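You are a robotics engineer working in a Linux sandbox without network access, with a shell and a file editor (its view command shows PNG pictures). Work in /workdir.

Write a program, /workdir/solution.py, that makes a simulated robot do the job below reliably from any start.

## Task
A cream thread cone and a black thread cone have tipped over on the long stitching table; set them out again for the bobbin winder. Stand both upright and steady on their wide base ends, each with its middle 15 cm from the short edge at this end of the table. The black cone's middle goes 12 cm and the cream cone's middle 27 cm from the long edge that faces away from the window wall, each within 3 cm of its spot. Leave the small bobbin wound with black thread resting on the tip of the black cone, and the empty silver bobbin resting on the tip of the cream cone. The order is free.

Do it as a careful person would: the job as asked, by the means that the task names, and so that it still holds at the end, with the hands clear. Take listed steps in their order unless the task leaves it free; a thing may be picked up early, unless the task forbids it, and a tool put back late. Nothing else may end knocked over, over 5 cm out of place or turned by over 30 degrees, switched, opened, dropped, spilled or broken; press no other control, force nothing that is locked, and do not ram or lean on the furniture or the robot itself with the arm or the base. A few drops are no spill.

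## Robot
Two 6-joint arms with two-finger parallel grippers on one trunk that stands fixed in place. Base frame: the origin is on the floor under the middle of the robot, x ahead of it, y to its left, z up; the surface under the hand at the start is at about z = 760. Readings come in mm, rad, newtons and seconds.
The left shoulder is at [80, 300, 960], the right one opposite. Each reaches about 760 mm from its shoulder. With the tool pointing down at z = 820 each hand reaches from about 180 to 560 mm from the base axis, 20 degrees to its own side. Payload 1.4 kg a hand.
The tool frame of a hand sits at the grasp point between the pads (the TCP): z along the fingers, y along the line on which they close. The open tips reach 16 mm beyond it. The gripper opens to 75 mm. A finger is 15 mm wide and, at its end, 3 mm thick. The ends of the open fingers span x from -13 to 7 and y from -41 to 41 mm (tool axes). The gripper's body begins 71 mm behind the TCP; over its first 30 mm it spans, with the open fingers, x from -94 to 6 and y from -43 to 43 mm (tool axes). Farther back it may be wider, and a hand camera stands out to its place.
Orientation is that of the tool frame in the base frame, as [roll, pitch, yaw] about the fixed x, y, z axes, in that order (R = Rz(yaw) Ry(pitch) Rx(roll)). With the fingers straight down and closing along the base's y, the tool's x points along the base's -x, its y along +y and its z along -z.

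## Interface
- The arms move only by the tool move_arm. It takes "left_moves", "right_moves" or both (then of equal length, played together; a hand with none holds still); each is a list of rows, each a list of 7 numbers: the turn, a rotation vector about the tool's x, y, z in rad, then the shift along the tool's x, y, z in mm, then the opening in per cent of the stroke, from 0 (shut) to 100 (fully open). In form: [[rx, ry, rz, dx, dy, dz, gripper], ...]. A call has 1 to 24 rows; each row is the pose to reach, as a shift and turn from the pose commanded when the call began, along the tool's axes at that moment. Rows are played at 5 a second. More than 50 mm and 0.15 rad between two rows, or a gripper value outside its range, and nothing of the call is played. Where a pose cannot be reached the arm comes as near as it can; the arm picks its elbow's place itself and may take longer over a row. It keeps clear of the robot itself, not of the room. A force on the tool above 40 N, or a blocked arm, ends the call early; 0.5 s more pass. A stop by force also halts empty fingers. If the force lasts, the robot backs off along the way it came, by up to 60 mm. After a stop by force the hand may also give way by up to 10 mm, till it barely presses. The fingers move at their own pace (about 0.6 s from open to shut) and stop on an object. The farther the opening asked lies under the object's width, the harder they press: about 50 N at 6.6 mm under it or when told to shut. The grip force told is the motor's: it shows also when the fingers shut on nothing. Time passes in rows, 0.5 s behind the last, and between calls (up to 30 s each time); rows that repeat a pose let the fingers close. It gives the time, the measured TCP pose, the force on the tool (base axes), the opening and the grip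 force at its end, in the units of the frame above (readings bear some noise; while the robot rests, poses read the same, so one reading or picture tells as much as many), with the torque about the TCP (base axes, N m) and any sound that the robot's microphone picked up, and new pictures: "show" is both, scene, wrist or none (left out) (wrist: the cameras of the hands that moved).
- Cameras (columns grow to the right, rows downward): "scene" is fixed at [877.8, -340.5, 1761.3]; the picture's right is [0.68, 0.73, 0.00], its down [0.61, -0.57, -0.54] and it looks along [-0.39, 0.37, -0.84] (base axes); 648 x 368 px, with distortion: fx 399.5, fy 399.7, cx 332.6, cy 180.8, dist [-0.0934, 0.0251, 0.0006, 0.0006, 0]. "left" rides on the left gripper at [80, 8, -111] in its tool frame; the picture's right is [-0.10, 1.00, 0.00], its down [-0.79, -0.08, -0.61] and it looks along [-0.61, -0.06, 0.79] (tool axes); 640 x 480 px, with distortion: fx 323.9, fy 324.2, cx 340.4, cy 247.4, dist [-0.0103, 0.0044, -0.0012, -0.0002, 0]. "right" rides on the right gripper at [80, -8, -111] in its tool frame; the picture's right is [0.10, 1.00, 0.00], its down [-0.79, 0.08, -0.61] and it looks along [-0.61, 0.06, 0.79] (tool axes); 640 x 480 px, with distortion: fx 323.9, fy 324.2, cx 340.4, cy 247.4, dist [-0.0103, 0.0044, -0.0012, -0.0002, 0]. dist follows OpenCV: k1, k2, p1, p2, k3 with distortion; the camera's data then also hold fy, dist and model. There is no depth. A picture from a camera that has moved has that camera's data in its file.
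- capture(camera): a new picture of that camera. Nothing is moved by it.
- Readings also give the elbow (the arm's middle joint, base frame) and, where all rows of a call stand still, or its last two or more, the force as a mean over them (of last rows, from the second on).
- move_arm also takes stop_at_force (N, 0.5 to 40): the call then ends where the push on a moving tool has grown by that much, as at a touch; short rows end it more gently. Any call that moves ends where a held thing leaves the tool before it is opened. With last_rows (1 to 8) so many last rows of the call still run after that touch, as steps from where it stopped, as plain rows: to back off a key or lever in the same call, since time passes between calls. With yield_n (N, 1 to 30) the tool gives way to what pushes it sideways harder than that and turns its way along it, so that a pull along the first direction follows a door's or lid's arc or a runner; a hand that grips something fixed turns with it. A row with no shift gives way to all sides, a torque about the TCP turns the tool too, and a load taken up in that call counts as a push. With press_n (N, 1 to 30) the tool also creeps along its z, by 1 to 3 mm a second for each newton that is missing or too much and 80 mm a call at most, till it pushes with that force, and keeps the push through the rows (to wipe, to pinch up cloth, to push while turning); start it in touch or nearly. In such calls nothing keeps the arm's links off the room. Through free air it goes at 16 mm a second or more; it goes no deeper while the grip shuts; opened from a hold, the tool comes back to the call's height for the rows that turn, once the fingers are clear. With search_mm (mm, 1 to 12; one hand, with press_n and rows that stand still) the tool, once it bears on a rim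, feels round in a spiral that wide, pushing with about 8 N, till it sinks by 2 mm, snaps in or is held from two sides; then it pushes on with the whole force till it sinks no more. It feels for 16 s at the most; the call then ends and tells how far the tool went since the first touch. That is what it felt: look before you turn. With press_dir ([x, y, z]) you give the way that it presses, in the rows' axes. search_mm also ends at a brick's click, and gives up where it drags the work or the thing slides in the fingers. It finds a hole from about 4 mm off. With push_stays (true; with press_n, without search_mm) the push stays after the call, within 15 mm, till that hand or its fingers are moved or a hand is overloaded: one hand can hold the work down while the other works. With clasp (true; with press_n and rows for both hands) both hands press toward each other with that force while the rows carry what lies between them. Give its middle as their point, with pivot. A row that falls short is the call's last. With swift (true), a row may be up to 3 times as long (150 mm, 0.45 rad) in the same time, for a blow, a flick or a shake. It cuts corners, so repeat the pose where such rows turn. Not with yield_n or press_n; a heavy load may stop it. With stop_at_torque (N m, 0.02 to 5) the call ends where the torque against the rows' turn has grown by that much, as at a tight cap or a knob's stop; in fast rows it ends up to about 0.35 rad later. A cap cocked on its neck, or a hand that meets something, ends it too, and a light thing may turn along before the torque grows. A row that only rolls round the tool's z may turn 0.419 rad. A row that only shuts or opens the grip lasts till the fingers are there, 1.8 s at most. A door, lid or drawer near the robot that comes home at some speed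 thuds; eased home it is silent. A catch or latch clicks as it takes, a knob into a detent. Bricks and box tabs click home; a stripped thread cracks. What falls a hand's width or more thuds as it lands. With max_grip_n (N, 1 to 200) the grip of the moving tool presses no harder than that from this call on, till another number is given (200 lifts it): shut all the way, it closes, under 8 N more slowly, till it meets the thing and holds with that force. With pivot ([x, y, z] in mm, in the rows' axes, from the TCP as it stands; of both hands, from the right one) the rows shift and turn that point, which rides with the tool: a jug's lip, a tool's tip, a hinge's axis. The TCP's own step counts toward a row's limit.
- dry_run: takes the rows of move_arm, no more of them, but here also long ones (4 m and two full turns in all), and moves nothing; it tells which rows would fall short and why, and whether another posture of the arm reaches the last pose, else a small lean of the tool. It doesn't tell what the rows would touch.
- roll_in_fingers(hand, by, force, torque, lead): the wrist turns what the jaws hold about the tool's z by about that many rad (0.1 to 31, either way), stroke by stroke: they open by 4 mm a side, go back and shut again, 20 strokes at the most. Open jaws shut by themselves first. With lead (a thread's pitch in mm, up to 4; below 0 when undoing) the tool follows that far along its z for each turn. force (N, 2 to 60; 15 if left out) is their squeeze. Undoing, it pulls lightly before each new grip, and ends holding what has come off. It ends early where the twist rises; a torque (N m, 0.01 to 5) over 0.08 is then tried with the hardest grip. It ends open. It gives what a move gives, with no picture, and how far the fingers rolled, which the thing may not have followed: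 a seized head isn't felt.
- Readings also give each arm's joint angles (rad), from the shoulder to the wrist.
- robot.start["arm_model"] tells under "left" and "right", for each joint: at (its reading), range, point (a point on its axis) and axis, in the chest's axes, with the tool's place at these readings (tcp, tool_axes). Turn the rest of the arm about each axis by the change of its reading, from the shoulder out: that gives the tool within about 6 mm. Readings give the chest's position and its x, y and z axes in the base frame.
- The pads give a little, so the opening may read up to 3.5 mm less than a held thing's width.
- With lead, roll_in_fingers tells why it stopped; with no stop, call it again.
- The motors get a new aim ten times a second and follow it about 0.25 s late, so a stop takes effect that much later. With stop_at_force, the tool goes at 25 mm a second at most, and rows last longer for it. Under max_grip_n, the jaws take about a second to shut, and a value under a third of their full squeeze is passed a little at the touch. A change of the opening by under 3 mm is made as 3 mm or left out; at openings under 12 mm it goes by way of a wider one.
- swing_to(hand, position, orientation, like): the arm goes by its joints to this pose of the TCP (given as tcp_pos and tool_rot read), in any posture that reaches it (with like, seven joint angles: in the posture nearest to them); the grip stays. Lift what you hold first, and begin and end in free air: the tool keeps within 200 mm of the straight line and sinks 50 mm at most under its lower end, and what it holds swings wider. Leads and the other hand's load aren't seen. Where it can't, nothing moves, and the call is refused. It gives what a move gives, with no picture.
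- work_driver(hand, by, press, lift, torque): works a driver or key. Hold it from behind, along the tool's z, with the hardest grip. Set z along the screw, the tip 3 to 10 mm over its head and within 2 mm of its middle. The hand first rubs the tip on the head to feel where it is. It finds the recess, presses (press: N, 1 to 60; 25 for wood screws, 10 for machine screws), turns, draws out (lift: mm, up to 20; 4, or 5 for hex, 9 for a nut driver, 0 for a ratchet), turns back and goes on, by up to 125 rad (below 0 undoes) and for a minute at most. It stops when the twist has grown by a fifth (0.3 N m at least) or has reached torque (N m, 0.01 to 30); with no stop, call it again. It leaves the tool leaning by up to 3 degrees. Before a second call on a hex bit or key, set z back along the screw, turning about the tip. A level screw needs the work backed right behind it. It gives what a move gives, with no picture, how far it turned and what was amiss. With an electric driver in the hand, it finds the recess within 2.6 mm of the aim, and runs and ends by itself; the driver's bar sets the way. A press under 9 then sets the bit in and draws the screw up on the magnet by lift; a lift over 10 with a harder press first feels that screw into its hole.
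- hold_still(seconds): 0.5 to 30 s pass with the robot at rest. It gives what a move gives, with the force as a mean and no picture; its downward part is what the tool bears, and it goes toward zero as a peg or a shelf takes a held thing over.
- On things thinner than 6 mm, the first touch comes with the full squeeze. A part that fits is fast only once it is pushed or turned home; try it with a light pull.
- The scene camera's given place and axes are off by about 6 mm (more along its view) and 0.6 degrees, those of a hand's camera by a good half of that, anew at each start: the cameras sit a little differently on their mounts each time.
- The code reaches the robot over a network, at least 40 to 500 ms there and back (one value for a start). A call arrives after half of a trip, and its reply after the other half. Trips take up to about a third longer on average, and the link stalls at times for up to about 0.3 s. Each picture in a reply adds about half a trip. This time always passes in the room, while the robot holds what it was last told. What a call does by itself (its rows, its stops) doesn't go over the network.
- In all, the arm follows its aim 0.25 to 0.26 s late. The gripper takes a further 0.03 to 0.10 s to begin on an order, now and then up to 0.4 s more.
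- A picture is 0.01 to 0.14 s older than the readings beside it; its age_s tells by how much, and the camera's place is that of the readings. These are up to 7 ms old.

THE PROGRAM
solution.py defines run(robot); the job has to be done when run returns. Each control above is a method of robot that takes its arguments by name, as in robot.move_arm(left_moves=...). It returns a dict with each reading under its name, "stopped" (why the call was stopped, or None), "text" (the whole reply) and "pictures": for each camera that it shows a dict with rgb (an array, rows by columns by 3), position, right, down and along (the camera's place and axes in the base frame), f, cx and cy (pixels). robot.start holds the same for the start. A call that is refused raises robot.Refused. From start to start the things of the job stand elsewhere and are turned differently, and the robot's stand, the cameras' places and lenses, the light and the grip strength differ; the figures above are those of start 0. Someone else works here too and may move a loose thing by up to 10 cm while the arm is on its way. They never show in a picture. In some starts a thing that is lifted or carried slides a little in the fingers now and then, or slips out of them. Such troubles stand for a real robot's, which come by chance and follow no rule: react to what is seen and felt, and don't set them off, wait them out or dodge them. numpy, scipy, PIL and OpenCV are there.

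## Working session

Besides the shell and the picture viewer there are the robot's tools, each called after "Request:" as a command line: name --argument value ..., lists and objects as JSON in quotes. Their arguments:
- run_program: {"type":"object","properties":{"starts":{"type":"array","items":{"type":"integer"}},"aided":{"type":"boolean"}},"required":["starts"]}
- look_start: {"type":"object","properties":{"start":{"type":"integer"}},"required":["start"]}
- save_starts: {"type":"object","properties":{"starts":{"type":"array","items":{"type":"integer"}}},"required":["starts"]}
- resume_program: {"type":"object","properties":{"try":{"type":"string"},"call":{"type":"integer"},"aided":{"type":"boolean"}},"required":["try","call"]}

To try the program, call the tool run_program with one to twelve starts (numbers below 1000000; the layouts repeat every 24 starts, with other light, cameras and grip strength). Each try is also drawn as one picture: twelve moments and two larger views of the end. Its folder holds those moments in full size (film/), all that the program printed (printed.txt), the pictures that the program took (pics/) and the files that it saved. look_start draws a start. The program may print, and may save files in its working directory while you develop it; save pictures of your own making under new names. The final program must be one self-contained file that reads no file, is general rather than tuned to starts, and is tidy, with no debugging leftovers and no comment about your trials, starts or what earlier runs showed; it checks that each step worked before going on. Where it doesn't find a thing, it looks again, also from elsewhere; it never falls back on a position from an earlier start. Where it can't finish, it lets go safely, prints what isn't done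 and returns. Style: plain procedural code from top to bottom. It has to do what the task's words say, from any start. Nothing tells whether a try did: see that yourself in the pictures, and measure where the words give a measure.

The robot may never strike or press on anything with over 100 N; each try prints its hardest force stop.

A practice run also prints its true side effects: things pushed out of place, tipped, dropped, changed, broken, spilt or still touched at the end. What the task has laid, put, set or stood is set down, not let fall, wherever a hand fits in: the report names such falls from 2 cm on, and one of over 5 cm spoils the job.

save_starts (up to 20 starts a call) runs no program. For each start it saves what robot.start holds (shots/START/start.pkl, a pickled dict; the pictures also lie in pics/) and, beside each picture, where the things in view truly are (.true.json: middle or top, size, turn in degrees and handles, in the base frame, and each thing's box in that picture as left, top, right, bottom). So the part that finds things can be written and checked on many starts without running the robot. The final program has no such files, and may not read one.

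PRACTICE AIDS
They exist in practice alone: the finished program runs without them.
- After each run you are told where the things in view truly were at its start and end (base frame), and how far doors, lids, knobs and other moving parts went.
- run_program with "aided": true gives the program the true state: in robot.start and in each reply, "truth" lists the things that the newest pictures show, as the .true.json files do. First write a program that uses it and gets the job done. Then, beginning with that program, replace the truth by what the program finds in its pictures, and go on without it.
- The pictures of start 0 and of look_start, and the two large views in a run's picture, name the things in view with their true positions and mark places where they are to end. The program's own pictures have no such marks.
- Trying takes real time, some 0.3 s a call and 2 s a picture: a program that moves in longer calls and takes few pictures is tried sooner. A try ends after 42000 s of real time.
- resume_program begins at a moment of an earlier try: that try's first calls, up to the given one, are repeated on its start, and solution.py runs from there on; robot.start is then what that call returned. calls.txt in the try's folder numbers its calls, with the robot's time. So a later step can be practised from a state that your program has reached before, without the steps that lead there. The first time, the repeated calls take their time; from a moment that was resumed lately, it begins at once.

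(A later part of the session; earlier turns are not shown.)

View /workdir/pics/m.png

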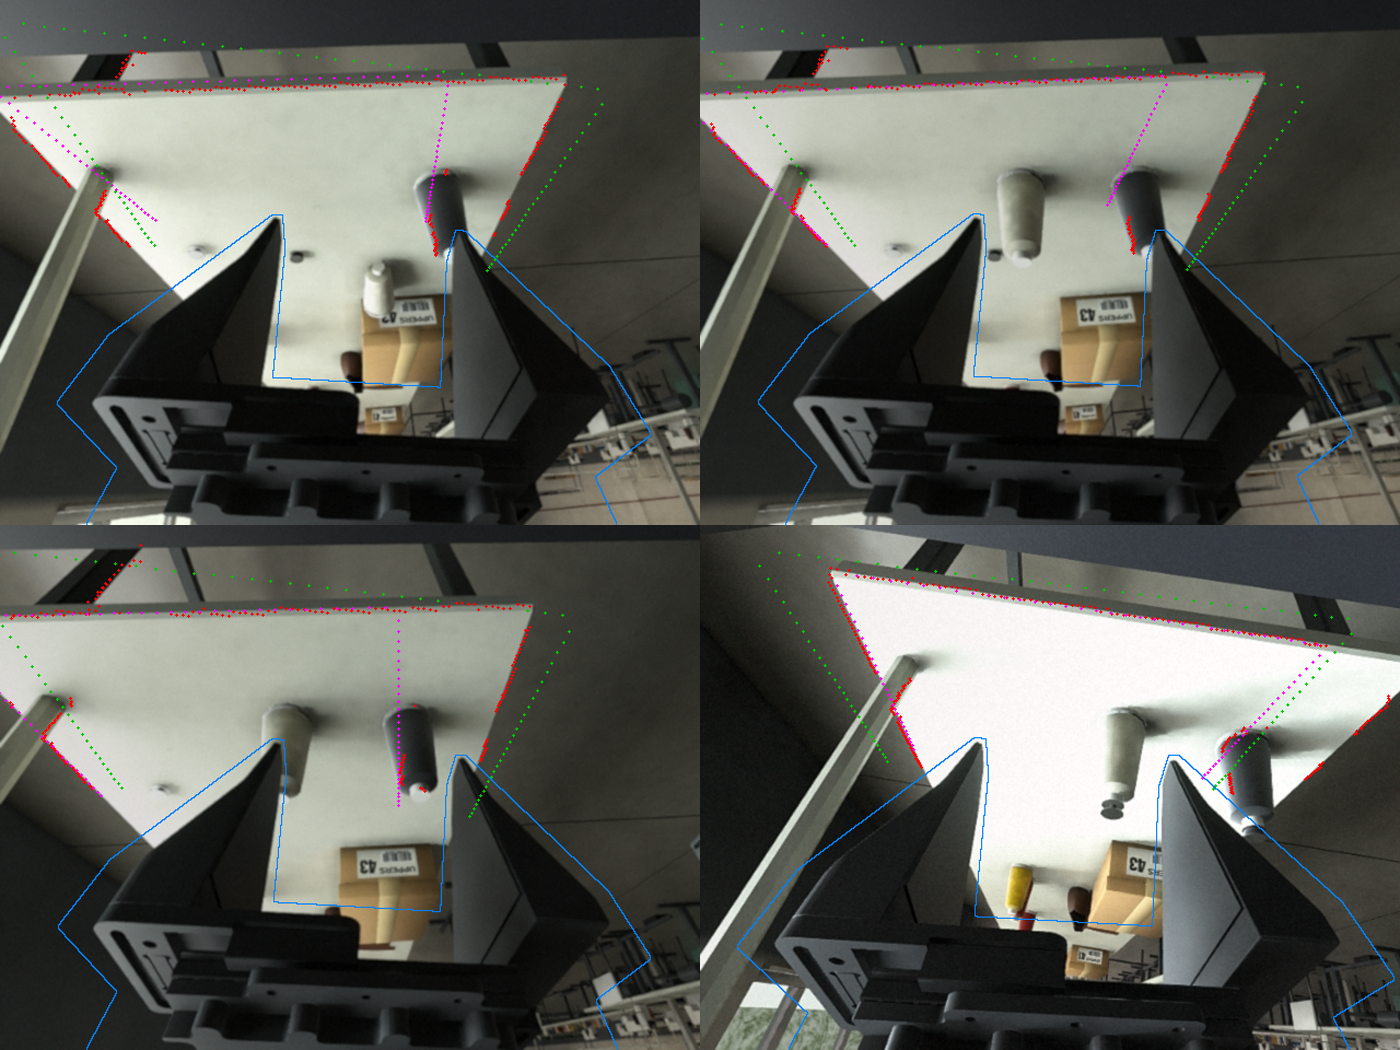

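```bash
cd /workdir/dev; wc -l p*.py dbg.py; ls /workdir/runs | tail -40
```

```text
   74 p0_head.py
  385 p1_motion.py
  319 p2_vision.py
  366 p3_find.py
  494 p4_job.py
  115 dbg.py
 1753 total
025_start227
025_start228
026_start231
026_start234
026_start235
026_start236
026_start237
026_start238
026_start240
026_start241
026_start242
026_start248
026_start261
026_start264
027_start312
027_start313
027_start314
027_start315
027_start316
027_start317
027_start318
027_start319
027_start320
027_start321
027_start322
027_start323
030_start317
030_start321
030_start400
030_start401
030_start403
030_start404
030_start405
030_start406
030_start407
030_start408
030_start410
030_start412
031_start321
031_start408
```

```bash
cd /workdir/dev; cat p0_head.py p1_motion.py p2_vision.py
```

```text
"""Stand two tipped thread cones on their spots and rest a bobbin on the tip of each.

Lengths are in mm and angles in rad, in the robot's base frame unless said otherwise.
"""
from itertools import product
from types import SimpleNamespace

import cv2
import numpy as np
from scipy import ndimage
from scipy.spatial.distance import cdist
from scipy.spatial.transform import Rotation

UP = np.array([0.0, 0.0, 1.0])
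TABLE_Z = 760.0
TABLE_WIDTH = 600.0
BEVEL = 5.0  # of the table's edges
TOP_INSET = 3.0  # to the scene camera, the light part of the top ends this far inside the edges

# Places on the table: distance from the short edge, distance from the long edge away from the window.
SPOTS = {"black": (150.0, 120.0), "cream": (150.0, 270.0)}
RAIL_POST = (100.0, 557.0)
RAIL_HEIGHT = 450.0
CONE_OF = {"wound": "black", "empty": "cream"}
TITLES = {"black": "black cone", "cream": "cream cone", "wound": "wound bobbin", "empty": "empty bobbin"}

# Outlines of the round things: (height above the middle, radius), from the foot to the top.
CONE = np.array([(-62.5, 32.7), (-57.5, 32.2), (45.5, 22.2), (51.5, 10.8), (62.5, 10.8)])
SOME_BOBBIN = np.array([(-5.75, 12.1), (5.75, 12.1)])
BOBBINS = {
    "wound": np.array([(-5.5, 11.5), (-4.5, 11.5), (-4.5, 10.3), (4.5, 10.3), (4.5, 11.5), (5.5, 11.5)]),
    "empty": np.array([(-6.0, 12.9), (-4.8, 12.9), (-4.8, 4.0), (4.8, 4.0), (4.8, 12.9), (6.0, 12.9)]),
}
LYING_TILT = np.radians(96.0)
LYING_HEIGHT = 27.0
BOBBIN_IN_TOOL = np.array([1.0, 0.0, 11.0])
BETWEEN_BOBBINS = 23.9  # held, the wound bobbin reads narrower than this and the empty one wider

# The least share of an outline that has to lie on a picture's edges: for a find, where a thing is expected,
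# for a bobbin on a tip, and for a held cone in the scene camera's picture.
FIRST_MATCH = 0.44
CONE_MATCH = 0.36
BOBBIN_MATCH = 0.28
TIP_MATCH = 0.47
HELD_MATCH = 0.3
SIDE_LOOSENESS = np.array([15.0, 15.0, 10.0, 0.08, 0.08, 0.2])
TABLE_LOOSENESS = np.array([25.0, 25.0, 12.0, 0.1, 0.1, 0.1])
SCENE_ERROR = 45.0  # the scene camera and a hand do not disagree by more

LOOKING_SIDES = (0.2, 0.8, -0.5)  # headings; the window's glare is least in the first
GLARE_HEADING = -0.55  # turned further to the window, a camera sees a bobbin's top as white as the table
WIDE_LOOKS = (110.0, 280.0, 420.0)  # distances from the short edge
OVERVIEWS = ((0.35, 250.0), (0.25, 200.0), (0.42, 290.0))  # the hand's lean, its camera's distance from the long edge
AMPLE_ROOM = 5.0
MOST_ATTEMPTS = 8

SIDE = {"left": 1.0, "right": -1.0}
OTHER_HAND = {"left": "right", "right": "left"}
STROKE = 75.0
CAMERA_IN_TOOL = np.array([80.0, 0.0, -111.0])
JOINT_LOW = np.array([-1.6, -0.9, 0.42, -1.48, -1.3, -1.98])
JOINT_HIGH = np.array([1.6, 2.0, 2.85, 1.48, 1.3, 1.98])
LOOSE_ELBOW = 0.8  # stretched beyond this, the arm sways
ELBOW_BERTH = 34.0  # the elbow is wider than the links; the rail gets this much more room from them
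SEEMING_TILT = 0.14  # a level thing may seem tilted by so much, since the hand is not turned quite as it reads
JOINT_FRICTION = np.array([0.004, 0.011, 0.009, 0.005, 0.007, 0.005])

# A round thing has a shape, a centre and an axis; one that was fitted to a picture also has a score and a merit.
Thing = SimpleNamespace


class Setback(Exception):
    """A step did not work; the robot has to look again before it goes on."""


# ---------------------------------------------------------------- geometry of the arms

def unit(v):
    return v / np.maximum(np.linalg.norm(v, axis=-1, keepdims=True), 1e-9)


def level_distance(a, b):
    return np.linalg.norm((a - b)[..., :2], axis=-1)


def turn(axis, angle):
    """The rotation about the x, y or z axis."""
    i, j = {"x": (1, 2), "y": (2, 0), "z": (0, 1)}[axis]
    matrix = np.eye(3)
    matrix[i, i] = matrix[j, j] = np.cos(angle)
    matrix[j, i] = np.sin(angle)
    matrix[i, j] = -matrix[j, i]
    return matrix


def tool_axes(heading, lean):
    """Fingers down, their tips leaning towards the heading; the jaws close along a level line."""
    return turn("z", heading) @ turn("y", np.pi - lean)


def heading_of(axes):
    return np.arctan2(-axes[0, 1], axes[1, 1])


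def lean_of(axes):
    return np.arccos(np.clip(-axes[2, 2], -1.0, 1.0))


def arm_foot(hand):
    return np.array([60.0, 300.0 * SIDE[hand], 960.0])


def bearing(hand, place):
    return np.arctan2(place[1] - arm_foot(hand)[1], place[0] - arm_foot(hand)[0])


def arm_points(hand, q):
    """Shoulder, elbow, end of the forearm, wrist motor and TCP, and the tool's axes, at these joint angles."""
    swing = turn("z", q[0])
    pitch = swing @ turn("y", q[1] + q[2] + q[3])
    axes = pitch @ turn("x", q[4]) @ turn("z", q[5])
    shoulder = arm_foot(hand) + swing @ [20.0, 0.0, 0.0]
    elbow = shoulder + swing @ turn("y", q[1]) @ [0.0, 0.0, 264.0]
    forearm = elbow + swing @ turn("y", q[1] + q[2]) @ [-60.0, 0.0, 245.0]
    wrist = forearm + pitch @ [0.0, 0.0, 74.0]
    return shoulder, elbow, forearm, wrist + pitch @ [-55.0, 0.0, 0.0], wrist + axes @ [44.0, 0.0, 166.3], axes


def pose_at(hand, q):
    return arm_points(hand, q)[-2:]


def joints_for(hand, place, axes):
    """Joint angles for a pose of the tool; a pose that is too far gives the stretched arm."""
    wrist = place - axes @ [44.0, 0.0, 166.3] - arm_foot(hand)
    swing = np.arctan2(wrist[1], wrist[0])
    rest = turn("z", -swing) @ axes
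    pitch = np.arctan2(rest[0, 2], rest[2, 2]) % (2 * np.pi)
    out = np.hypot(wrist[0], wrist[1]) - 20.0 - 74.0 * np.sin(pitch)
    up = wrist[2] - 74.0 * np.cos(pitch)
    upper, fore = 264.0, np.hypot(60.0, 245.0)
    bend = np.arccos(np.clip((out ** 2 + up ** 2 - upper ** 2 - fore ** 2) / (2 * upper * fore), -1, 1))
    shoulder = np.arctan2(out, up) - np.arctan2(fore * np.sin(bend), upper + fore * np.cos(bend))
    elbow = bend + np.arctan2(60.0, 245.0)
    return np.array([swing, shoulder, elbow, pitch - shoulder - elbow,
                     -np.arcsin(np.clip(rest[1, 2], -1, 1)), np.arctan2(rest[1, 0], rest[1, 1])])


def in_range(q, spare=0.0):
    return bool(np.all(q >= JOINT_LOW + spare) and np.all(q <= JOINT_HIGH - spare))


def drawn_in(hand, place, axes, elbow):
    """This place, or one a little nearer to the arm's foot where the elbow would be stretched beyond this angle."""
    inward = unit((arm_foot(hand) - place + axes @ [44.0, 0.0, 166.3]) * [1, 1, 0])
    for shift in np.arange(15.0):
        if joints_for(hand, place + shift * inward, axes)[2] >= elbow:
            break
    return place + shift * inward


# ---------------------------------------------------------------- clearance; every body is a set of balls (x, y, z, r)

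FINGER_BALLS = np.array([(4, 1.5, 13, 3), (-6, 1.5, 13, 3), (1, 3, -4, 6), (-14, 3, -4, 6), (-4, 8, -27, 11),
                         (-28, 8, -29, 11), (-9, 14, -54, 16), (-44, 14, -58, 16), (-78, 14, -64, 16)])
HAND_BALLS = np.array([(-20, 22, -86, 27), (-20, -22, -86, 27), (-68, 22, -86, 27), (-68, -22, -86, 27),
                       (-44, 0, -125, 34), (-44, 0, -166, 36), (10, 0, -111, 12), (45, 0, -111, 14),
                       (84, 0, -114, 23)])
CROSSBAR_BALLS = np.array([(122, y, 830, 55) for y in range(-420, 421, 35)])


def balls(centres, radius):
    centres = np.atleast_2d(centres)
    return np.column_stack([centres, np.broadcast_to(radius, len(centres))])


def thing_balls(thing):
    if thing.shape is CONE:
        return balls(thing.centre + np.outer([-50, -25, 5, 32, 53], thing.axis), [34, 30, 27, 24, 13])
    return balls(thing.centre - 6.0 * thing.axis, 14.0)


def hand_balls(place, axes, opening):
    finger = FINGER_BALLS + [0, opening / 2, 0, 0]
    parts = np.vstack([finger, finger * [1, -1, 1, 1], HAND_BALLS])
    return balls(place + parts[:, :3] @ axes.T, parts[:, 3])


def arm_balls(hand, q, opening):
    shoulder, elbow, forearm, motor, place, axes = arm_points(hand, q)
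    links = np.vstack([np.linspace(shoulder, elbow, 6), np.linspace(elbow, forearm, 8)[1:], motor])
    return np.vstack([hand_balls(place, axes, opening), balls(links, 42.0)])


def gap(some, others):
    if len(others) == 0:
        return np.inf
    return (cdist(some[:, :3], others[:, :3]) - some[:, 3:] - others[:, 3]).min()


def placed(thing, place, axes):
    """A thing given in the tool's frame, as it lies in the base frame."""
    return Thing(shape=thing.shape, centre=place + axes @ thing.centre, axis=axes @ thing.axis)


def in_tool(thing, place, axes):
    return placed(thing, -axes.T @ place, axes.T)


def lowest(thing):
    slope = np.hypot(thing.axis[0], thing.axis[1])
    return thing.centre[2] + np.min(thing.shape[:, 0] * thing.axis[2] - thing.shape[:, 1] * slope)


def on_table(job, along, across, height=0.0):
    return job.corner + np.stack(np.broadcast_arrays(along, across, height), -1) @ job.table_axes


def table_margin(job, places):
    """How far inside the table's edges these places lie."""
    along, across, _ = np.moveaxis((places - job.corner) @ job.table_axes.T, -1, 0)
    return np.minimum(along, np.minimum(across, TABLE_WIDTH - across))


def spot(job, name):
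    """Where the middle of this cone is to stand."""
    return on_table(job, *SPOTS[name], CONE[-1, 0])


def stands(thing):
    return thing.axis[2] > 0.9


def seat_on(cone):
    """Where the middle of a bobbin is when it rests on this cone's tip."""
    return cone.centre + (CONE[-1, 0] + 5.8) * cone.axis


def is_crowned(job, name):
    """Whether this is a cone that bears its bobbin, which then has no note of its own."""
    return name in map(CONE_OF.get, job.done)


def obstacles(job, hand, but=()):
    """All that this arm has to keep off: the trunk, the other arm at its rest, the clutter and the job's things."""
    other = OTHER_HAND[hand]
    things = {name: thing for name, thing in job.things.items() if name not in but}
    return np.vstack([CROSSBAR_BALLS, arm_balls(other, joints_for(other, *rest_pose(job, other)), STROKE),
                      *job.clutter.values(), *map(thing_balls, things.values()),
                      *(balls(seat_on(things[name]), 14.0) for name in things if is_crowned(job, name))])


def clearance(job, hand, q, opening, around, load=None):
    """The least distance of the arm and its load from the table, the rail, its own upper arm and the balls around."""
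    body = arm_balls(hand, q, opening)
    fingers = 2 * len(FINGER_BALLS)
    gripper, links = np.split(body, [fingers + len(HAND_BALLS)])
    if load is not None:
        gripper = np.vstack([gripper, thing_balls(placed(load, *pose_at(hand, q)))])
    return min(np.min(body[fingers:, 2] - body[fingers:, 3]) - TABLE_Z, gap(np.vstack([gripper, links]), around),
               gap(gripper, job.rail), 1.8 * (gap(links, job.rail) - ELBOW_BERTH), gap(gripper, links[:6]) - 15.0)


def room_at(job, hand, places, axes, opening, around, load=None):
    """The least clearance with the tool at these places; -inf where the arm does not reach."""
    postures = [joints_for(hand, place, axes) for place in places]
    if not all(in_range(q, 0.04) for q in postures):
        return -np.inf
    return min(clearance(job, hand, q, opening, around, load) for q in postures)


def effort(job, hand, place, axes):
    """A cost for going to a pose from the present one, and for stretching the arm."""
    q = joints_for(hand, place, axes)
    return 0.3 * np.abs(q - joints_for(hand, *job.aim[hand])).max() + 5.0 * max(LOOSE_ELBOW - q[2], 0.0)


# ---------------------------------------------------------------- moving

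def read_pose(job, hand):
    return (np.array(job.reply[hand + "_tcp_pos"]),
            Rotation.from_euler("xyz", job.reply[hand + "_tool_rot"]).as_matrix())


def take_new_aim(job, hand):
    """After a call that ended early the commanded pose is unknown: command the present one afresh."""
    place, axes = read_pose(job, hand)
    job.aim[hand] = (place, axes)
    try:
        job.reply = job.robot.swing_to(hand=hand, position=place.tolist(), orientation=job.reply[hand + "_tool_rot"],
                                       like=job.reply[hand + "_joint angles"])
    except job.robot.Refused:
        job.reply = job.robot.hold_still(seconds=0.5)


def eased(rows):
    """These rows and three more, so that the soft arm starts and stops gently."""
    count = len(rows) + 3
    speeds = np.minimum(np.minimum(np.arange(count), np.arange(count)[::-1]) + 1, 4)
    at = np.cumsum(speeds) / speeds.sum() * len(rows)
    return np.column_stack([np.interp(at, np.arange(len(rows) + 1), np.r_[0.0, column]) for column in rows.T])


def follow(job, hand, poses, pace=30.0, **options):
    """Move the tool through these poses, by at most pace mm a row."""
    steps = [job.aim[hand]]
    for place, axes in poses:
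        start, start_axes = steps[-1]
        spin = Rotation.from_matrix(start_axes.T @ axes).as_rotvec()
        count = int(max(np.linalg.norm(place - start) / pace, np.linalg.norm(spin) / 0.13)) + 1
        steps += [(start + (place - start) * share, start_axes @ Rotation.from_rotvec(spin * share).as_matrix())
                  for share in np.arange(1, count + 1) / count]
    for numbers in np.array_split(np.arange(1, len(steps)), (len(steps) + 19) // 21):
        (start, start_axes), part = job.aim[hand], [steps[number] for number in numbers]
        rows = np.array([np.r_[Rotation.from_matrix(start_axes.T @ axes).as_rotvec(), start_axes.T @ (place - start)]
                         for place, axes in part])
        rows = [[*row, 100.0 * job.opening[hand] / STROKE] for row in (eased(rows) if len(rows) > 2 else rows).tolist()]
        job.reply = job.robot.move_arm(**{hand + "_moves": rows}, **options)
        job.aim[hand] = part[-1]
        if job.reply["stopped"] or "out of reach" in job.reply["text"]:
            reason = job.reply["stopped"] or "out of reach"
            take_new_aim(job, hand)
            raise Setback(f"the {hand} arm stopped: {reason}")
        if "leant on" in job.reply["text"]:
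            job.rail = job.rail + [0, 0, 0, 2.0]
            raise Setback(f"the {hand} arm touches something")


def against_friction(hand, q_from, q_to, lead=JOINT_FRICTION):
    """The command that brings the sticky joints from one posture right up to another."""
    return pose_at(hand, q_to + lead * np.clip((q_to - q_from) / 0.003, -1, 1))


def glide(job, hand, place, axes, pace=12.0, within=None):
    """A straight move; with `within` it is corrected till the reading is that near."""
    place = drawn_in(hand, place, axes, JOINT_LOW[2] + 0.05)
    goal = joints_for(hand, place, axes)
    if not in_range(goal, -0.035):
        raise Setback(f"the {hand} arm does not reach")
    q = joints_for(hand, *read_pose(job, hand))
    follow(job, hand, [against_friction(hand, q, goal)], pace)
    for _ in range(4):
        if within is None or np.linalg.norm(read_pose(job, hand)[0] - place) < within:
            break
        q = joints_for(hand, *read_pose(job, hand))
        strain = (joints_for(hand, *job.aim[hand]) - q) * np.sign(goal - q)
< truncated lines 347-515 >
...ghtness_and_tint(g):
        return np.stack([g.mean(2), (g[:, :, 1] - g[:, :, 2]) / 2, (g[:, :, 1] - g[:, :, 0]) / 2], 2)

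    fine, coarse = brightness_and_tint(gradient(0.8)), brightness_and_tint(gradient(2.6))
    size = np.linalg.norm(fine, axis=-1) + 1e-6
    sharp = np.clip(size - np.sum(fine * coarse, -1) / size, 0, size)
    bright = rgb.mean(2) > 0.6 * np.percentile(rgb, 90)
    grain = 0.6 + 1.5 * np.median(size[bright], axis=0)
    edges = fine * (sharp / size / grain)[..., None]
    best = np.argmax(sharp / grain, axis=2)[..., None, None]
    return np.take_along_axis(edges, best, 2)[:, :, 0]


def glare_in(rgb):
    """Where a picture is burnt out, so that it shows no edges."""
    grey = cv2.GaussianBlur(rgb.mean(2), (0, 0), 1.0)
    return cv2.erode((grey > 0.975 * np.percentile(grey, 99.5)).astype(np.uint8), np.ones((3, 3), np.uint8))


def make_view(picture):
    rgb = np.asarray(picture["rgb"])
    return SimpleNamespace(
        rgb=rgb, edges=sharp_edges(rgb), glare=glare_in(rgb), hidden=np.zeros(rgb.shape[:2], np.uint8), hand=None,
        position=np.array(picture["position"], float), dist=picture.get("dist", np.zeros(5)),
        axes=np.array([picture["right"], picture["down"], picture["along"]], float),
        focal=np.array([picture["f"], picture.get("fy", picture["f"])]),
        middle=np.array([picture["cx"], picture["cy"]]))


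def mount_error(view, place, axes, opening):
    """How far a hand's camera sits from its given place, as the fingertips in its picture tell; else None."""
    grey = view.rgb.mean(2).astype(np.float32)
    slopes, misses = [], []
    for side in (1, -1):
        corners = place + ((FINGER_END + [0, opening / 2, 0]) * [1, side, 1]) @ axes.T
        pixels = project(view, corners)
        left, top = np.round(pixels[0]).astype(int) - [16, 8]
        wedge = np.full((256, 256), 255, np.uint8)
        cv2.fillConvexPoly(wedge, cv2.convexHull(((pixels - [left, top] + 0.5) * 8).astype(np.int32)), 0)
        wedge = cv2.resize(wedge.astype(np.float32), (32, 32), interpolation=cv2.INTER_AREA)
        likeness = cv2.matchTemplate(grey[top - 30:top + 62, left - 30:left + 62],
                                     cv2.GaussianBlur(wedge, (0, 0), 0.7), cv2.TM_CCOEFF_NORMED)
        _, best, _, where = cv2.minMaxLoc(cv2.resize(likeness, None, fx=5, fy=5, interpolation=cv2.INTER_CUBIC))
        if best < 0.9:
            return None
        slopes.append((project(view, corners[0] - axes.T) - pixels[0]).T)
        misses.append((np.array(where) - 2) / 5 - 30)
    error, residue = np.linalg.lstsq(np.vstack(slopes), np.hstack(misses), rcond=None)[:2]
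    return error if residue[0] < 5.0 else None


def steady_picture(job, camera):
    """A picture that is like the one before it; a hand may sway for a while without its readings showing it."""
    before = None
    for count in range(8):
        picture = job.robot.capture(camera=camera)["pictures"][camera]
        small = cv2.resize(np.asarray(picture["rgb"], np.float32).mean(2), (160, 120), interpolation=cv2.INTER_AREA)
        if camera == "scene" or count and np.percentile(np.abs(small / small.mean() - before), 99) < 0.25:
            break
        if count:
            job.reply = job.robot.hold_still(seconds=0.5)
        before = small / small.mean()
    return picture


def look(job, camera):
    """A new picture, in which what the robot and the rail hide is marked."""
    view = make_view(steady_picture(job, camera))
    if camera == "scene":
        view.position = view.position + job.scene_shift
        cover(view, job.rail - [0, 0, 0, 8])
    for hand in SIDE:
        place, axes = read_pose(job, hand)
        opening = job.reply[hand + "_opening"]
        if hand == camera:
            error = mount_error(view, place, axes, opening) if job.load[hand] is None else None
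            job.mount_errors[hand] += [] if error is None else [error]
            view.position = view.position + axes @ np.median(job.mount_errors[hand] or [np.zeros(3)], axis=0)
            view.hand = place
            finger = FINGER_CORNERS + [0, opening / 2, 0]
            for corners in (finger, finger * [1, -1, 1], BODY_CORNERS):
                pixels = np.round(project(view, place + corners @ axes.T)).astype(np.int32)
                cv2.fillConvexPoly(view.hidden, cv2.convexHull(pixels), 1)
        else:
            cover(view, arm_balls(hand, joints_for(hand, place, axes), opening))
    view.hidden = cv2.dilate(view.hidden, np.ones((5, 5), np.uint8))
    return view


# ---------------------------------------------------------------- fitting round things to the edges in a picture

def outline(view, thing):
    """Points on the visible rims and sides of a round thing, and the direction of the edge at each."""
    heights, radii = thing.shape.T
    spacing = radii.max() / 6.5
    sight = view.position - thing.centre
    towards = unit(sight - (sight @ thing.axis) * thing.axis)
    frame = np.array([towards, np.cross(thing.axis, towards), thing.axis])
    eye = frame @ sight
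    face_out, face_up = np.r_[0, np.diff(heights), 0], np.r_[-1, -np.diff(radii), 1]
    points, tangents = [], []
    for k, (height, radius) in enumerate(thing.shape):
        angles = np.linspace(0, 2 * np.pi, int(2 * np.pi * np.sqrt(radius * radii.max()) / spacing), endpoint=False)
        facing = [face_out[j] * (eye[0] * np.cos(angles) - radius) + face_up[j] * (eye[2] - height) > 0
                  for j in (k, k + 1)]
        convex = face_out[k] * face_up[k + 1] > face_up[k] * face_out[k + 1]
        angles = angles[facing[0] | facing[1] if convex else facing[0] & facing[1]]
        points.append(np.column_stack([radius * np.cos(angles), radius * np.sin(angles), 0 * angles + height]))
        tangents.append(np.column_stack([-np.sin(angles), np.cos(angles), 0 * angles]))
        if face_out[k + 1] > 2 * spacing:
            graze = (radius - face_up[k + 1] * (eye[2] - height) / face_out[k + 1]) / max(eye[0], 1e-6)
            for side in (-1, 1) if abs(graze) < 1 else ():
                ends = np.column_stack([np.outer(radii[k:k + 2], [graze, side * np.sqrt(1 - graze ** 2)]),
                                        heights[k:k + 2]])
                line = np.linspace(*ends, int(1.5 * face_out[k + 1] / spacing) + 2)[1:-1]
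                points.append(line)
                tangents.append(np.tile(unit(ends[1] - ends[0]), (len(line), 1)))
    points, tangents = np.vstack(points), np.vstack(tangents)
    cuts = np.linspace(heights[0], heights[-1], 20)[1:-1]
    cut_heights, cut_radii = np.r_[heights, cuts], np.r_[radii, np.interp(cuts, heights, radii)]
    rays = eye - points
    share = (cut_heights - points[:, 2:]) / (rays[:, 2:] + 1e-9)
    off_axis = np.hypot(points[:, :1] + share * rays[:, :1], points[:, 1:2] + share * rays[:, 1:2])
    free = ~np.any((share > 1e-6) & (share < 1) & (off_axis < cut_radii - 0.15), axis=1)
    return thing.centre + points[free] @ frame, tangents[free] @ frame


def outline_in_picture(view, thing):
    """The points of an outline, their pixels, the normals there and the share of the outline's length at each."""
    points, tangents = outline(view, thing)
    pixels = project(view, points)
    along = project(view, points + 0.2 * tangents) - pixels
    lengths = np.linalg.norm(along, axis=1) / pixels_per_mm(view, points)
    return points, pixels, unit(along)[:, ::-1] * [1, -1], lengths / (lengths.sum() + 1e-9)


def edge_match(edges, normals):
    """From 0 to 1: how clearly there is an edge across these normals."""
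    power = edges[..., 0] ** 2 + edges[..., 1] ** 2 + 1e-6
    aligned = (edges[..., 0] * normals[..., 0] + edges[..., 1] * normals[..., 1]) ** 2 / power
    return power / (1 + power) * (aligned ** 2) ** 2


def refine(view, start, guess, loose):
    """Shift and tilt a thing till its outline lies on the picture's edges, and score the match.

    loose tells how far it may be from the guess: shifts along and turns about x, y and z.
    """
    change = np.r_[start.centre - guess.centre, np.cross(guess.axis, start.axis)]
    thing = start
    first_reach = np.clip(0.13 * guess.shape[:, 1].max() * pixels_per_mm(view, guess.centre), 2.0, 8.0)
    for reach in np.geomspace(first_reach, 1.3, 7):
        points, pixels, normals, shares = outline_in_picture(view, thing)
        shown = in_picture(view, pixels) & (sample(view.hidden, pixels) == 0)
        if shown.sum() < 12:
            return Thing(shape=guess.shape, centre=guess.centre, axis=guess.axis, score=0.0, merit=-1.0)
        points, pixels, normals, shares = points[shown], pixels[shown], normals[shown], shares[shown]
        offsets = np.arange(-np.ceil(2 * reach), np.ceil(2 * reach) + 1)
        edges = sample(view.edges, pixels[:, None] + offsets[:, None] * normals[:, None])
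        across = np.abs(np.sum(edges * normals[:, None], -1))
        before, peak, after = across[:, :-2], across[:, 1:-1], across[:, 2:]
        places = offsets[1:-1] + 0.5 * (after - before) / np.maximum(2 * peak - before - after, 1e-6)
        match = edge_match(edges, normals[:, None])[:, 1:-1] * (peak >= before) * (peak > after)
        match *= np.exp(-0.5 * (places / reach) ** 2)
        best = np.arange(len(points)), match.argmax(1)
        miss, weight = np.where(match[best] > 0, places[best], 0.0), match[best]
        moves = np.array([np.broadcast_to(e, points.shape) for e in np.eye(3)]
                         + [np.cross(e, points - thing.centre) for e in np.eye(3)])
        slopes = 1e3 * np.sum((project(view, points + 1e-3 * moves) - pixels) * normals, -1).T
        stiffness = 3.0 / np.square(loose)
        change = change + np.linalg.solve(slopes.T @ (weight[:, None] * slopes) + np.diag(stiffness),
                                          slopes.T @ (weight * miss) - stiffness * change)
        thing = Thing(shape=guess.shape, centre=guess.centre + change[:3],
                      axis=Rotation.from_rotvec(change[3:]).apply(guess.axis))
    telling = shares * (1.0 - 0.7 * sample(view.glare, pixels) * (1.0 - weight))
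    facing = np.square(normals @ EDGE_NORMALS.T) * telling[:, None]
    on_average, at_worst = weight @ telling / telling.sum(), np.min(weight @ facing / (facing.sum(0) + 1e-6))
    thing.score = (on_average + at_worst) / 2 * min(shares.sum() / 0.75, 1.0)
    thing.merit = thing.score - 0.01 * np.sum(np.square(change / loose))
    return thing


def fit(view, guess, loose):
    """Refine from the guess, then again from jolted copies of the best fit, which escape a false hold."""
    best = refine(view, guess, guess, loose)
    size = guess.shape[:, 1].max()
    for count, jolt in enumerate(np.random.default_rng(0).normal(size=(12, 7))):
        if count >= 2 and best.score < 0.18:
            break
        sight = unit(best.centre - view.position)
        centre = best.centre + 0.07 * size * jolt[:3] + sight * jolt[3] * min(loose[2], 12.0)
        axis = Rotation.from_rotvec(jolt[4:] * np.minimum(loose[3:], 0.05)).apply(unit(best.axis + 0.3 * guess.axis))
        again = refine(view, Thing(shape=guess.shape, centre=centre, axis=axis), guess, loose)
        best = max(best, again, key=lambda thing: thing.merit)
    return best


def edge_maps(view, reach):
    """For each direction, how near each pixel is to such an edge; the picture gets a blank frame."""
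    disc = cv2.getStructuringElement(cv2.MORPH_ELLIPSE, (2 * reach + 1, 2 * reach + 1))
    maps = [edge_match(view.edges, normal) * (view.hidden == 0) for normal in EDGE_NORMALS]
    maps = np.array([cv2.GaussianBlur(cv2.dilate(m, disc), (0, 0), 0.6 * reach) for m in maps])
    return np.pad(maps - 0.8 * maps.mean(0), ((0, 0), (1, 1), (1, 1)))


def search(view, shape, centres, axes, step, count, loose=None):
    """The best fits of a shape among all these centres (step mm apart) and axes, the best first."""
    plain = (np.linalg.norm(view.edges, axis=-1) < 1.5) | (view.hidden > 0)
    to_edge = sample(cv2.distanceTransform(plain.astype(np.uint8), cv2.DIST_L2, 3), project(view, centres))
    centres = centres[in_picture(view, project(view, centres), -30)
                      & ((centres - view.position) @ view.axes[2] > 70.0)
                      & (to_edge < 1.2 * shape[:, 1].max() * pixels_per_mm(view, centres))]
    if len(centres) == 0:
        return []
    cell = max(40.0, 0.17 * np.linalg.norm(centres - view.position, axis=1).min())
    _, cell_of = np.unique(np.floor(centres / cell), axis=0, return_inverse=True)
    maps, scores, best_axes = {}, np.full(len(centres), -1.0), np.zeros((len(centres), 3))
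    for index in range(cell_of.max() + 1):
        members = np.flatnonzero(cell_of.ravel() == index)
        middle = centres[members].mean(0)
        reach = int(np.clip(round(0.55 * step * pixels_per_mm(view, middle)), 1, 5))
        if reach not in maps:
            maps[reach] = edge_maps(view, reach)
        shifts = project(view, centres[members]) - project(view, middle)
        for axis in axes:
            _, pixels, normals, shares = outline_in_picture(view, Thing(shape=shape, centre=middle, axis=axis))
            bins = np.abs(normals @ EDGE_NORMALS.T).argmax(1)
            columns = np.clip(pixels[:, 0] + shifts[:, :1] + 1.5, 0, view.rgb.shape[1] + 1).astype(int)
            rows = np.clip(pixels[:, 1] + shifts[:, 1:] + 1.5, 0, view.rgb.shape[0] + 1).astype(int)
            score = maps[reach][bins, rows, columns] @ shares
            better = score > scores[members]
            scores[members[better]], best_axes[members[better]] = score[better], axis
    found = []
    while len(found) < count and scores.max() > 0.05:
        best = scores.argmax()
        guess = Thing(shape=shape, centre=centres[best], axis=best_axes[best])
        found.append(fit(view, guess, looseness(view, guess.centre) if loose is None else loose))
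        scores[np.linalg.norm(centres - centres[best], axis=1) < 0.6 * shape[:, 1].max()] = -1.0
    return sorted(found, key=lambda thing: -thing.merit)


def looseness(view, centre):
    """How far a thing that rests at a known height may seem shifted and turned; a hand's camera is less sure."""
    if view.hand is None:
        return np.array([15.0, 15.0, 1.5, 0.015, 0.015, 0.2])
    return np.array([15.0, 15.0, 4.0 + 0.03 * np.linalg.norm(centre - view.hand), 0.05, 0.05, 0.2])


def grid_round(centre, radius, step, plane=np.eye(3)[:2]):
    line = np.arange(-(radius // step), radius // step + 1) * step
    shifts = np.array(list(product(line, line)))
    return centre + shifts[np.linalg.norm(shifts, axis=1) <= radius] @ plane


def onto_plane(view, point, origin, normal):
    """The place on this plane that a picture shows at the same pixel as this point."""
    ray = point - view.position
    return view.position + ray * ((origin - view.position) @ normal) / (ray @ normal)


def lying_axis(heading):
    """The axis of a lying cone whose base lies towards the heading, as seen from its tip."""
    return turn("z", heading) @ turn("y", -LYING_TILT) @ UP
```

```bash
cd /workdir/dev; sed -n 268,385p p1_motion.py; sed -n 1,62p p2_vision.py
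```

```text
    for _ in range(4):
        if within is None or np.linalg.norm(read_pose(job, hand)[0] - place) < within:
            break
        q = joints_for(hand, *read_pose(job, hand))
        strain = (joints_for(hand, *job.aim[hand]) - q) * np.sign(goal - q)
        lead = np.clip(strain, 0.4 * JOINT_FRICTION, 2.0 * JOINT_FRICTION)
        follow(job, hand, [against_friction(hand, q, goal, lead)], pace)


def height_over_table(job, hand, q):
    place, axes = pose_at(hand, q)
    body = hand_balls(place, axes, job.opening[hand])
    low = np.min(body[:, 2] - body[:, 3])
    if job.load[hand] is not None:
        low = min(low, lowest(placed(job.load[hand], place, axes)))
    return low - TABLE_Z


def route(job, hand, place, axes):
    """Postures up to this pose that keep clear, no higher over the table than is needed; else None."""
    def room(q):
        return clearance(job, hand, q, job.opening[hand], around, job.load[hand])

    def at_height(q, height):
        for _ in range(3):
            radius = np.linalg.norm((pose_at(hand, q)[0] - arm_foot(hand))[:2])
            q = q - np.array([0, 1, 0, 0, 0, 0]) * (height - height_over_table(job, hand, q)) / radius
        return q

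    def between(a, b):
        length = np.linalg.norm(pose_at(hand, a)[0] - pose_at(hand, b)[0])
        return list(np.linspace(a, b, int(max(length / 24.0, np.abs(a - b).max() / 0.11)) + 2)[1:])

    start = np.clip(joints_for(hand, *job.aim[hand]), JOINT_LOW - 0.04, JOINT_HIGH + 0.04)
    goal, around = joints_for(hand, place, axes), obstacles(job, hand)
    wanted = min(22.0, room(start) - 2.0, room(goal) - 2.0)
    ends = [height_over_table(job, hand, q) for q in (start, goal)]
    folded = np.clip((start + goal) / 2 + [0, -0.4, 0.4, 0, 0, 0], JOINT_LOW, JOINT_HIGH)
    rolled_first, rolled_last = np.r_[start[:5], goal[5]], np.r_[goal[:5], start[5]]
    tried = []
    for via in ((start + goal) / 2, folded, rolled_first, rolled_last):
        line = [start] + between(start, via) + between(via, goal)
        for level in (0.0, 45.0, 85.0, 120.0, 160.0, 200.0):
            heights = np.maximum(np.linspace(*ends, len(line)), level)
            middle = [at_height(q, height) for q, height in zip(line, heights)]
            path = between(start, middle[0])[:-1] + middle + between(middle[-1], goal)
            least = min(room(q) if in_range(q, -0.05) else -np.inf for q in path)
            if least >= wanted:
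                return path
            tried.append((least, path))
    least, path = max(tried, key=lambda entry: entry[0])
    return path if least > min(wanted, 6.0) - 2.0 else None


def go_along(job, hand, path):
    last = against_friction(hand, path[max(len(path) - 4, 0)], path[-1])
    follow(job, hand, [pose_at(hand, q) for q in path[:-1]] + [last], pace=40.0)


def travel(job, hand, place, axes):
    """Bring the tool to a pose in free air, round or over what is in the way."""
    path = route(job, hand, place, axes)
    if path is None:
        raise Setback(f"there is no clear way for the {hand} arm")
    go_along(job, hand, path)


def set_fingers(job, hand, opening, **options):
    job.opening[hand] = opening
    follow(job, hand, [job.aim[hand]] * 2, **options)


def relax(job, hand):
    """Command the pose that the tool has, so that it neither presses nor springs when it lets go."""
    follow(job, hand, [read_pose(job, hand)])


def touch_down(job, hand, place, axes):
    """Lower the tool to a pose and on in small steps, till the soft arm stays behind because it touches."""
    height = np.inf
    for depth in (3.0, 9.0, 15.0, 21.0, 27.0):
        glide(job, hand, place - depth * UP, axes, pace=7.0)
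        before, height = height, read_pose(job, hand)[0][2]
        if height > max(before - 2.0, place[2] - depth + 5.0):
            return
    raise Setback("nothing was there to bear on")


def rise(job, hand, height):
    """Go up, as far towards this height as the arm reaches."""
    place, axes = read_pose(job, hand)
    elbow = min(joints_for(hand, place, axes)[2], LOOSE_ELBOW)
    for step in np.arange(height, 0.0, -5.0):
        above = drawn_in(hand, place + step * UP, axes, elbow)
        if in_range(joints_for(hand, above, axes), -0.03):
            break
    glide(job, hand, above, axes)


def rest_pose(job, hand):
    """Drawn back out of the scene camera's view of the table."""
    return job.rest[hand], tool_axes(bearing(hand, job.rest[hand]), 0.0)


def park(job, hand, shift=np.zeros(3)):
    place, axes = rest_pose(job, hand)
    if np.linalg.norm(job.aim[hand][0] - place - shift) > 20.0:
        travel(job, hand, place + shift, axes)


def park_both(job):
    for hand in SIDE:
        park(job, hand)


def make_way(job, hand):
    """One arm works at a time."""
    park(job, OTHER_HAND[hand])

# ---------------------------------------------------------------- pictures

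FINGER_CORNERS = np.array([(7, 0, 16), (7, 3, 16), (-9, 0, 16), (-17, 0, 0), (7, 0, -71), (7, 30, -52), (7, 30, -71),
                           (-94, 0, -66), (-94, 30, -66)])
BODY_CORNERS = np.array([(x, y, z) for x in (7, -94) for y in (-48, 48) for z in (-62, -101)])
FINGER_END = np.array([(6, 0.5, 16), (6, 3.2, 16), (6, 7.6, -10), (-4.2, 0.5, 16), (-20.3, 0, 0)])
EDGE_NORMALS = np.float32([(np.cos(angle), np.sin(angle)) for angle in np.arange(12) * np.pi / 12])


def project(view, points):
    """Pixel columns and rows of points; those behind the camera land far outside the picture."""
    seen = (points - view.position) @ view.axes.T
    depth = np.maximum(seen[..., 2], 1e-3)
    x, y = np.clip(seen[..., 0] / depth, -3, 3), np.clip(seen[..., 1] / depth, -3, 3)
    k1, k2, p1, p2, k3 = view.dist
    r2 = np.minimum(x * x + y * y, 2.0)
    radial = 1 + r2 * (k1 + r2 * (k2 + r2 * k3))
    bent = np.stack([x * radial + 2 * p1 * x * y + p2 * (r2 + 2 * x * x),
                     y * radial + 2 * p2 * x * y + p1 * (r2 + 2 * y * y)], -1)
    return view.middle + view.focal * bent


def pixels_per_mm(view, points):
    return view.focal[0] / np.maximum((points - view.position) @ view.axes[2], 1.0)


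def in_picture(view, pixels, border=2):
    return np.all((pixels >= border) & (pixels < np.array(view.rgb.shape[1::-1]) - 1 - border), axis=-1)


def sample(image, pixels):
    """Values of an image between its pixels."""
    if image.ndim == 3:
        return np.stack([sample(image[..., k], pixels) for k in range(image.shape[2])], -1)
    return ndimage.map_coordinates(image, [pixels[..., 1], pixels[..., 0]], output=float, order=1, mode="nearest")


def cover(view, bodies):
    """Mark the parts of a picture that these balls hide."""
    for ball in bodies:
        sight = ball[:3] - view.position
        if sight @ view.axes[2] > ball[3]:
            across = unit(np.cross(sight, view.axes[1]))
            angles = np.linspace(0, 2 * np.pi, 16, endpoint=False)[:, None]
            rim = ball[:3] + ball[3] * (np.cos(angles) * across + np.sin(angles) * np.cross(unit(sight), across))
            cv2.fillConvexPoly(view.hidden, np.round(project(view, rim)).astype(np.int32), 1)


def sharp_edges(rgb):
    """The gradient at sharp edges, in units of the picture's grain; soft shadows are left out."""
    def gradient(sigma):
        smooth = cv2.GaussianBlur(rgb.astype(np.float32), (0, 0), sigma)
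        return np.stack([cv2.Scharr(smooth, -1, 1, 0), cv2.Scharr(smooth, -1, 0, 1)], -1) / 32.0

    def brightness_and_tint(g):
        return np.stack([g.mean(2), (g[:, :, 1] - g[:, :, 2]) / 2, (g[:, :, 1] - g[:, :, 0]) / 2], 2)

    fine, coarse = brightness_and_tint(gradient(0.8)), brightness_and_tint(gradient(2.6))
    size = np.linalg.norm(fine, axis=-1) + 1e-6
    sharp = np.clip(size - np.sum(fine * coarse, -1) / size, 0, size)
    bright = rgb.mean(2) > 0.6 * np.percentile(rgb, 90)
```

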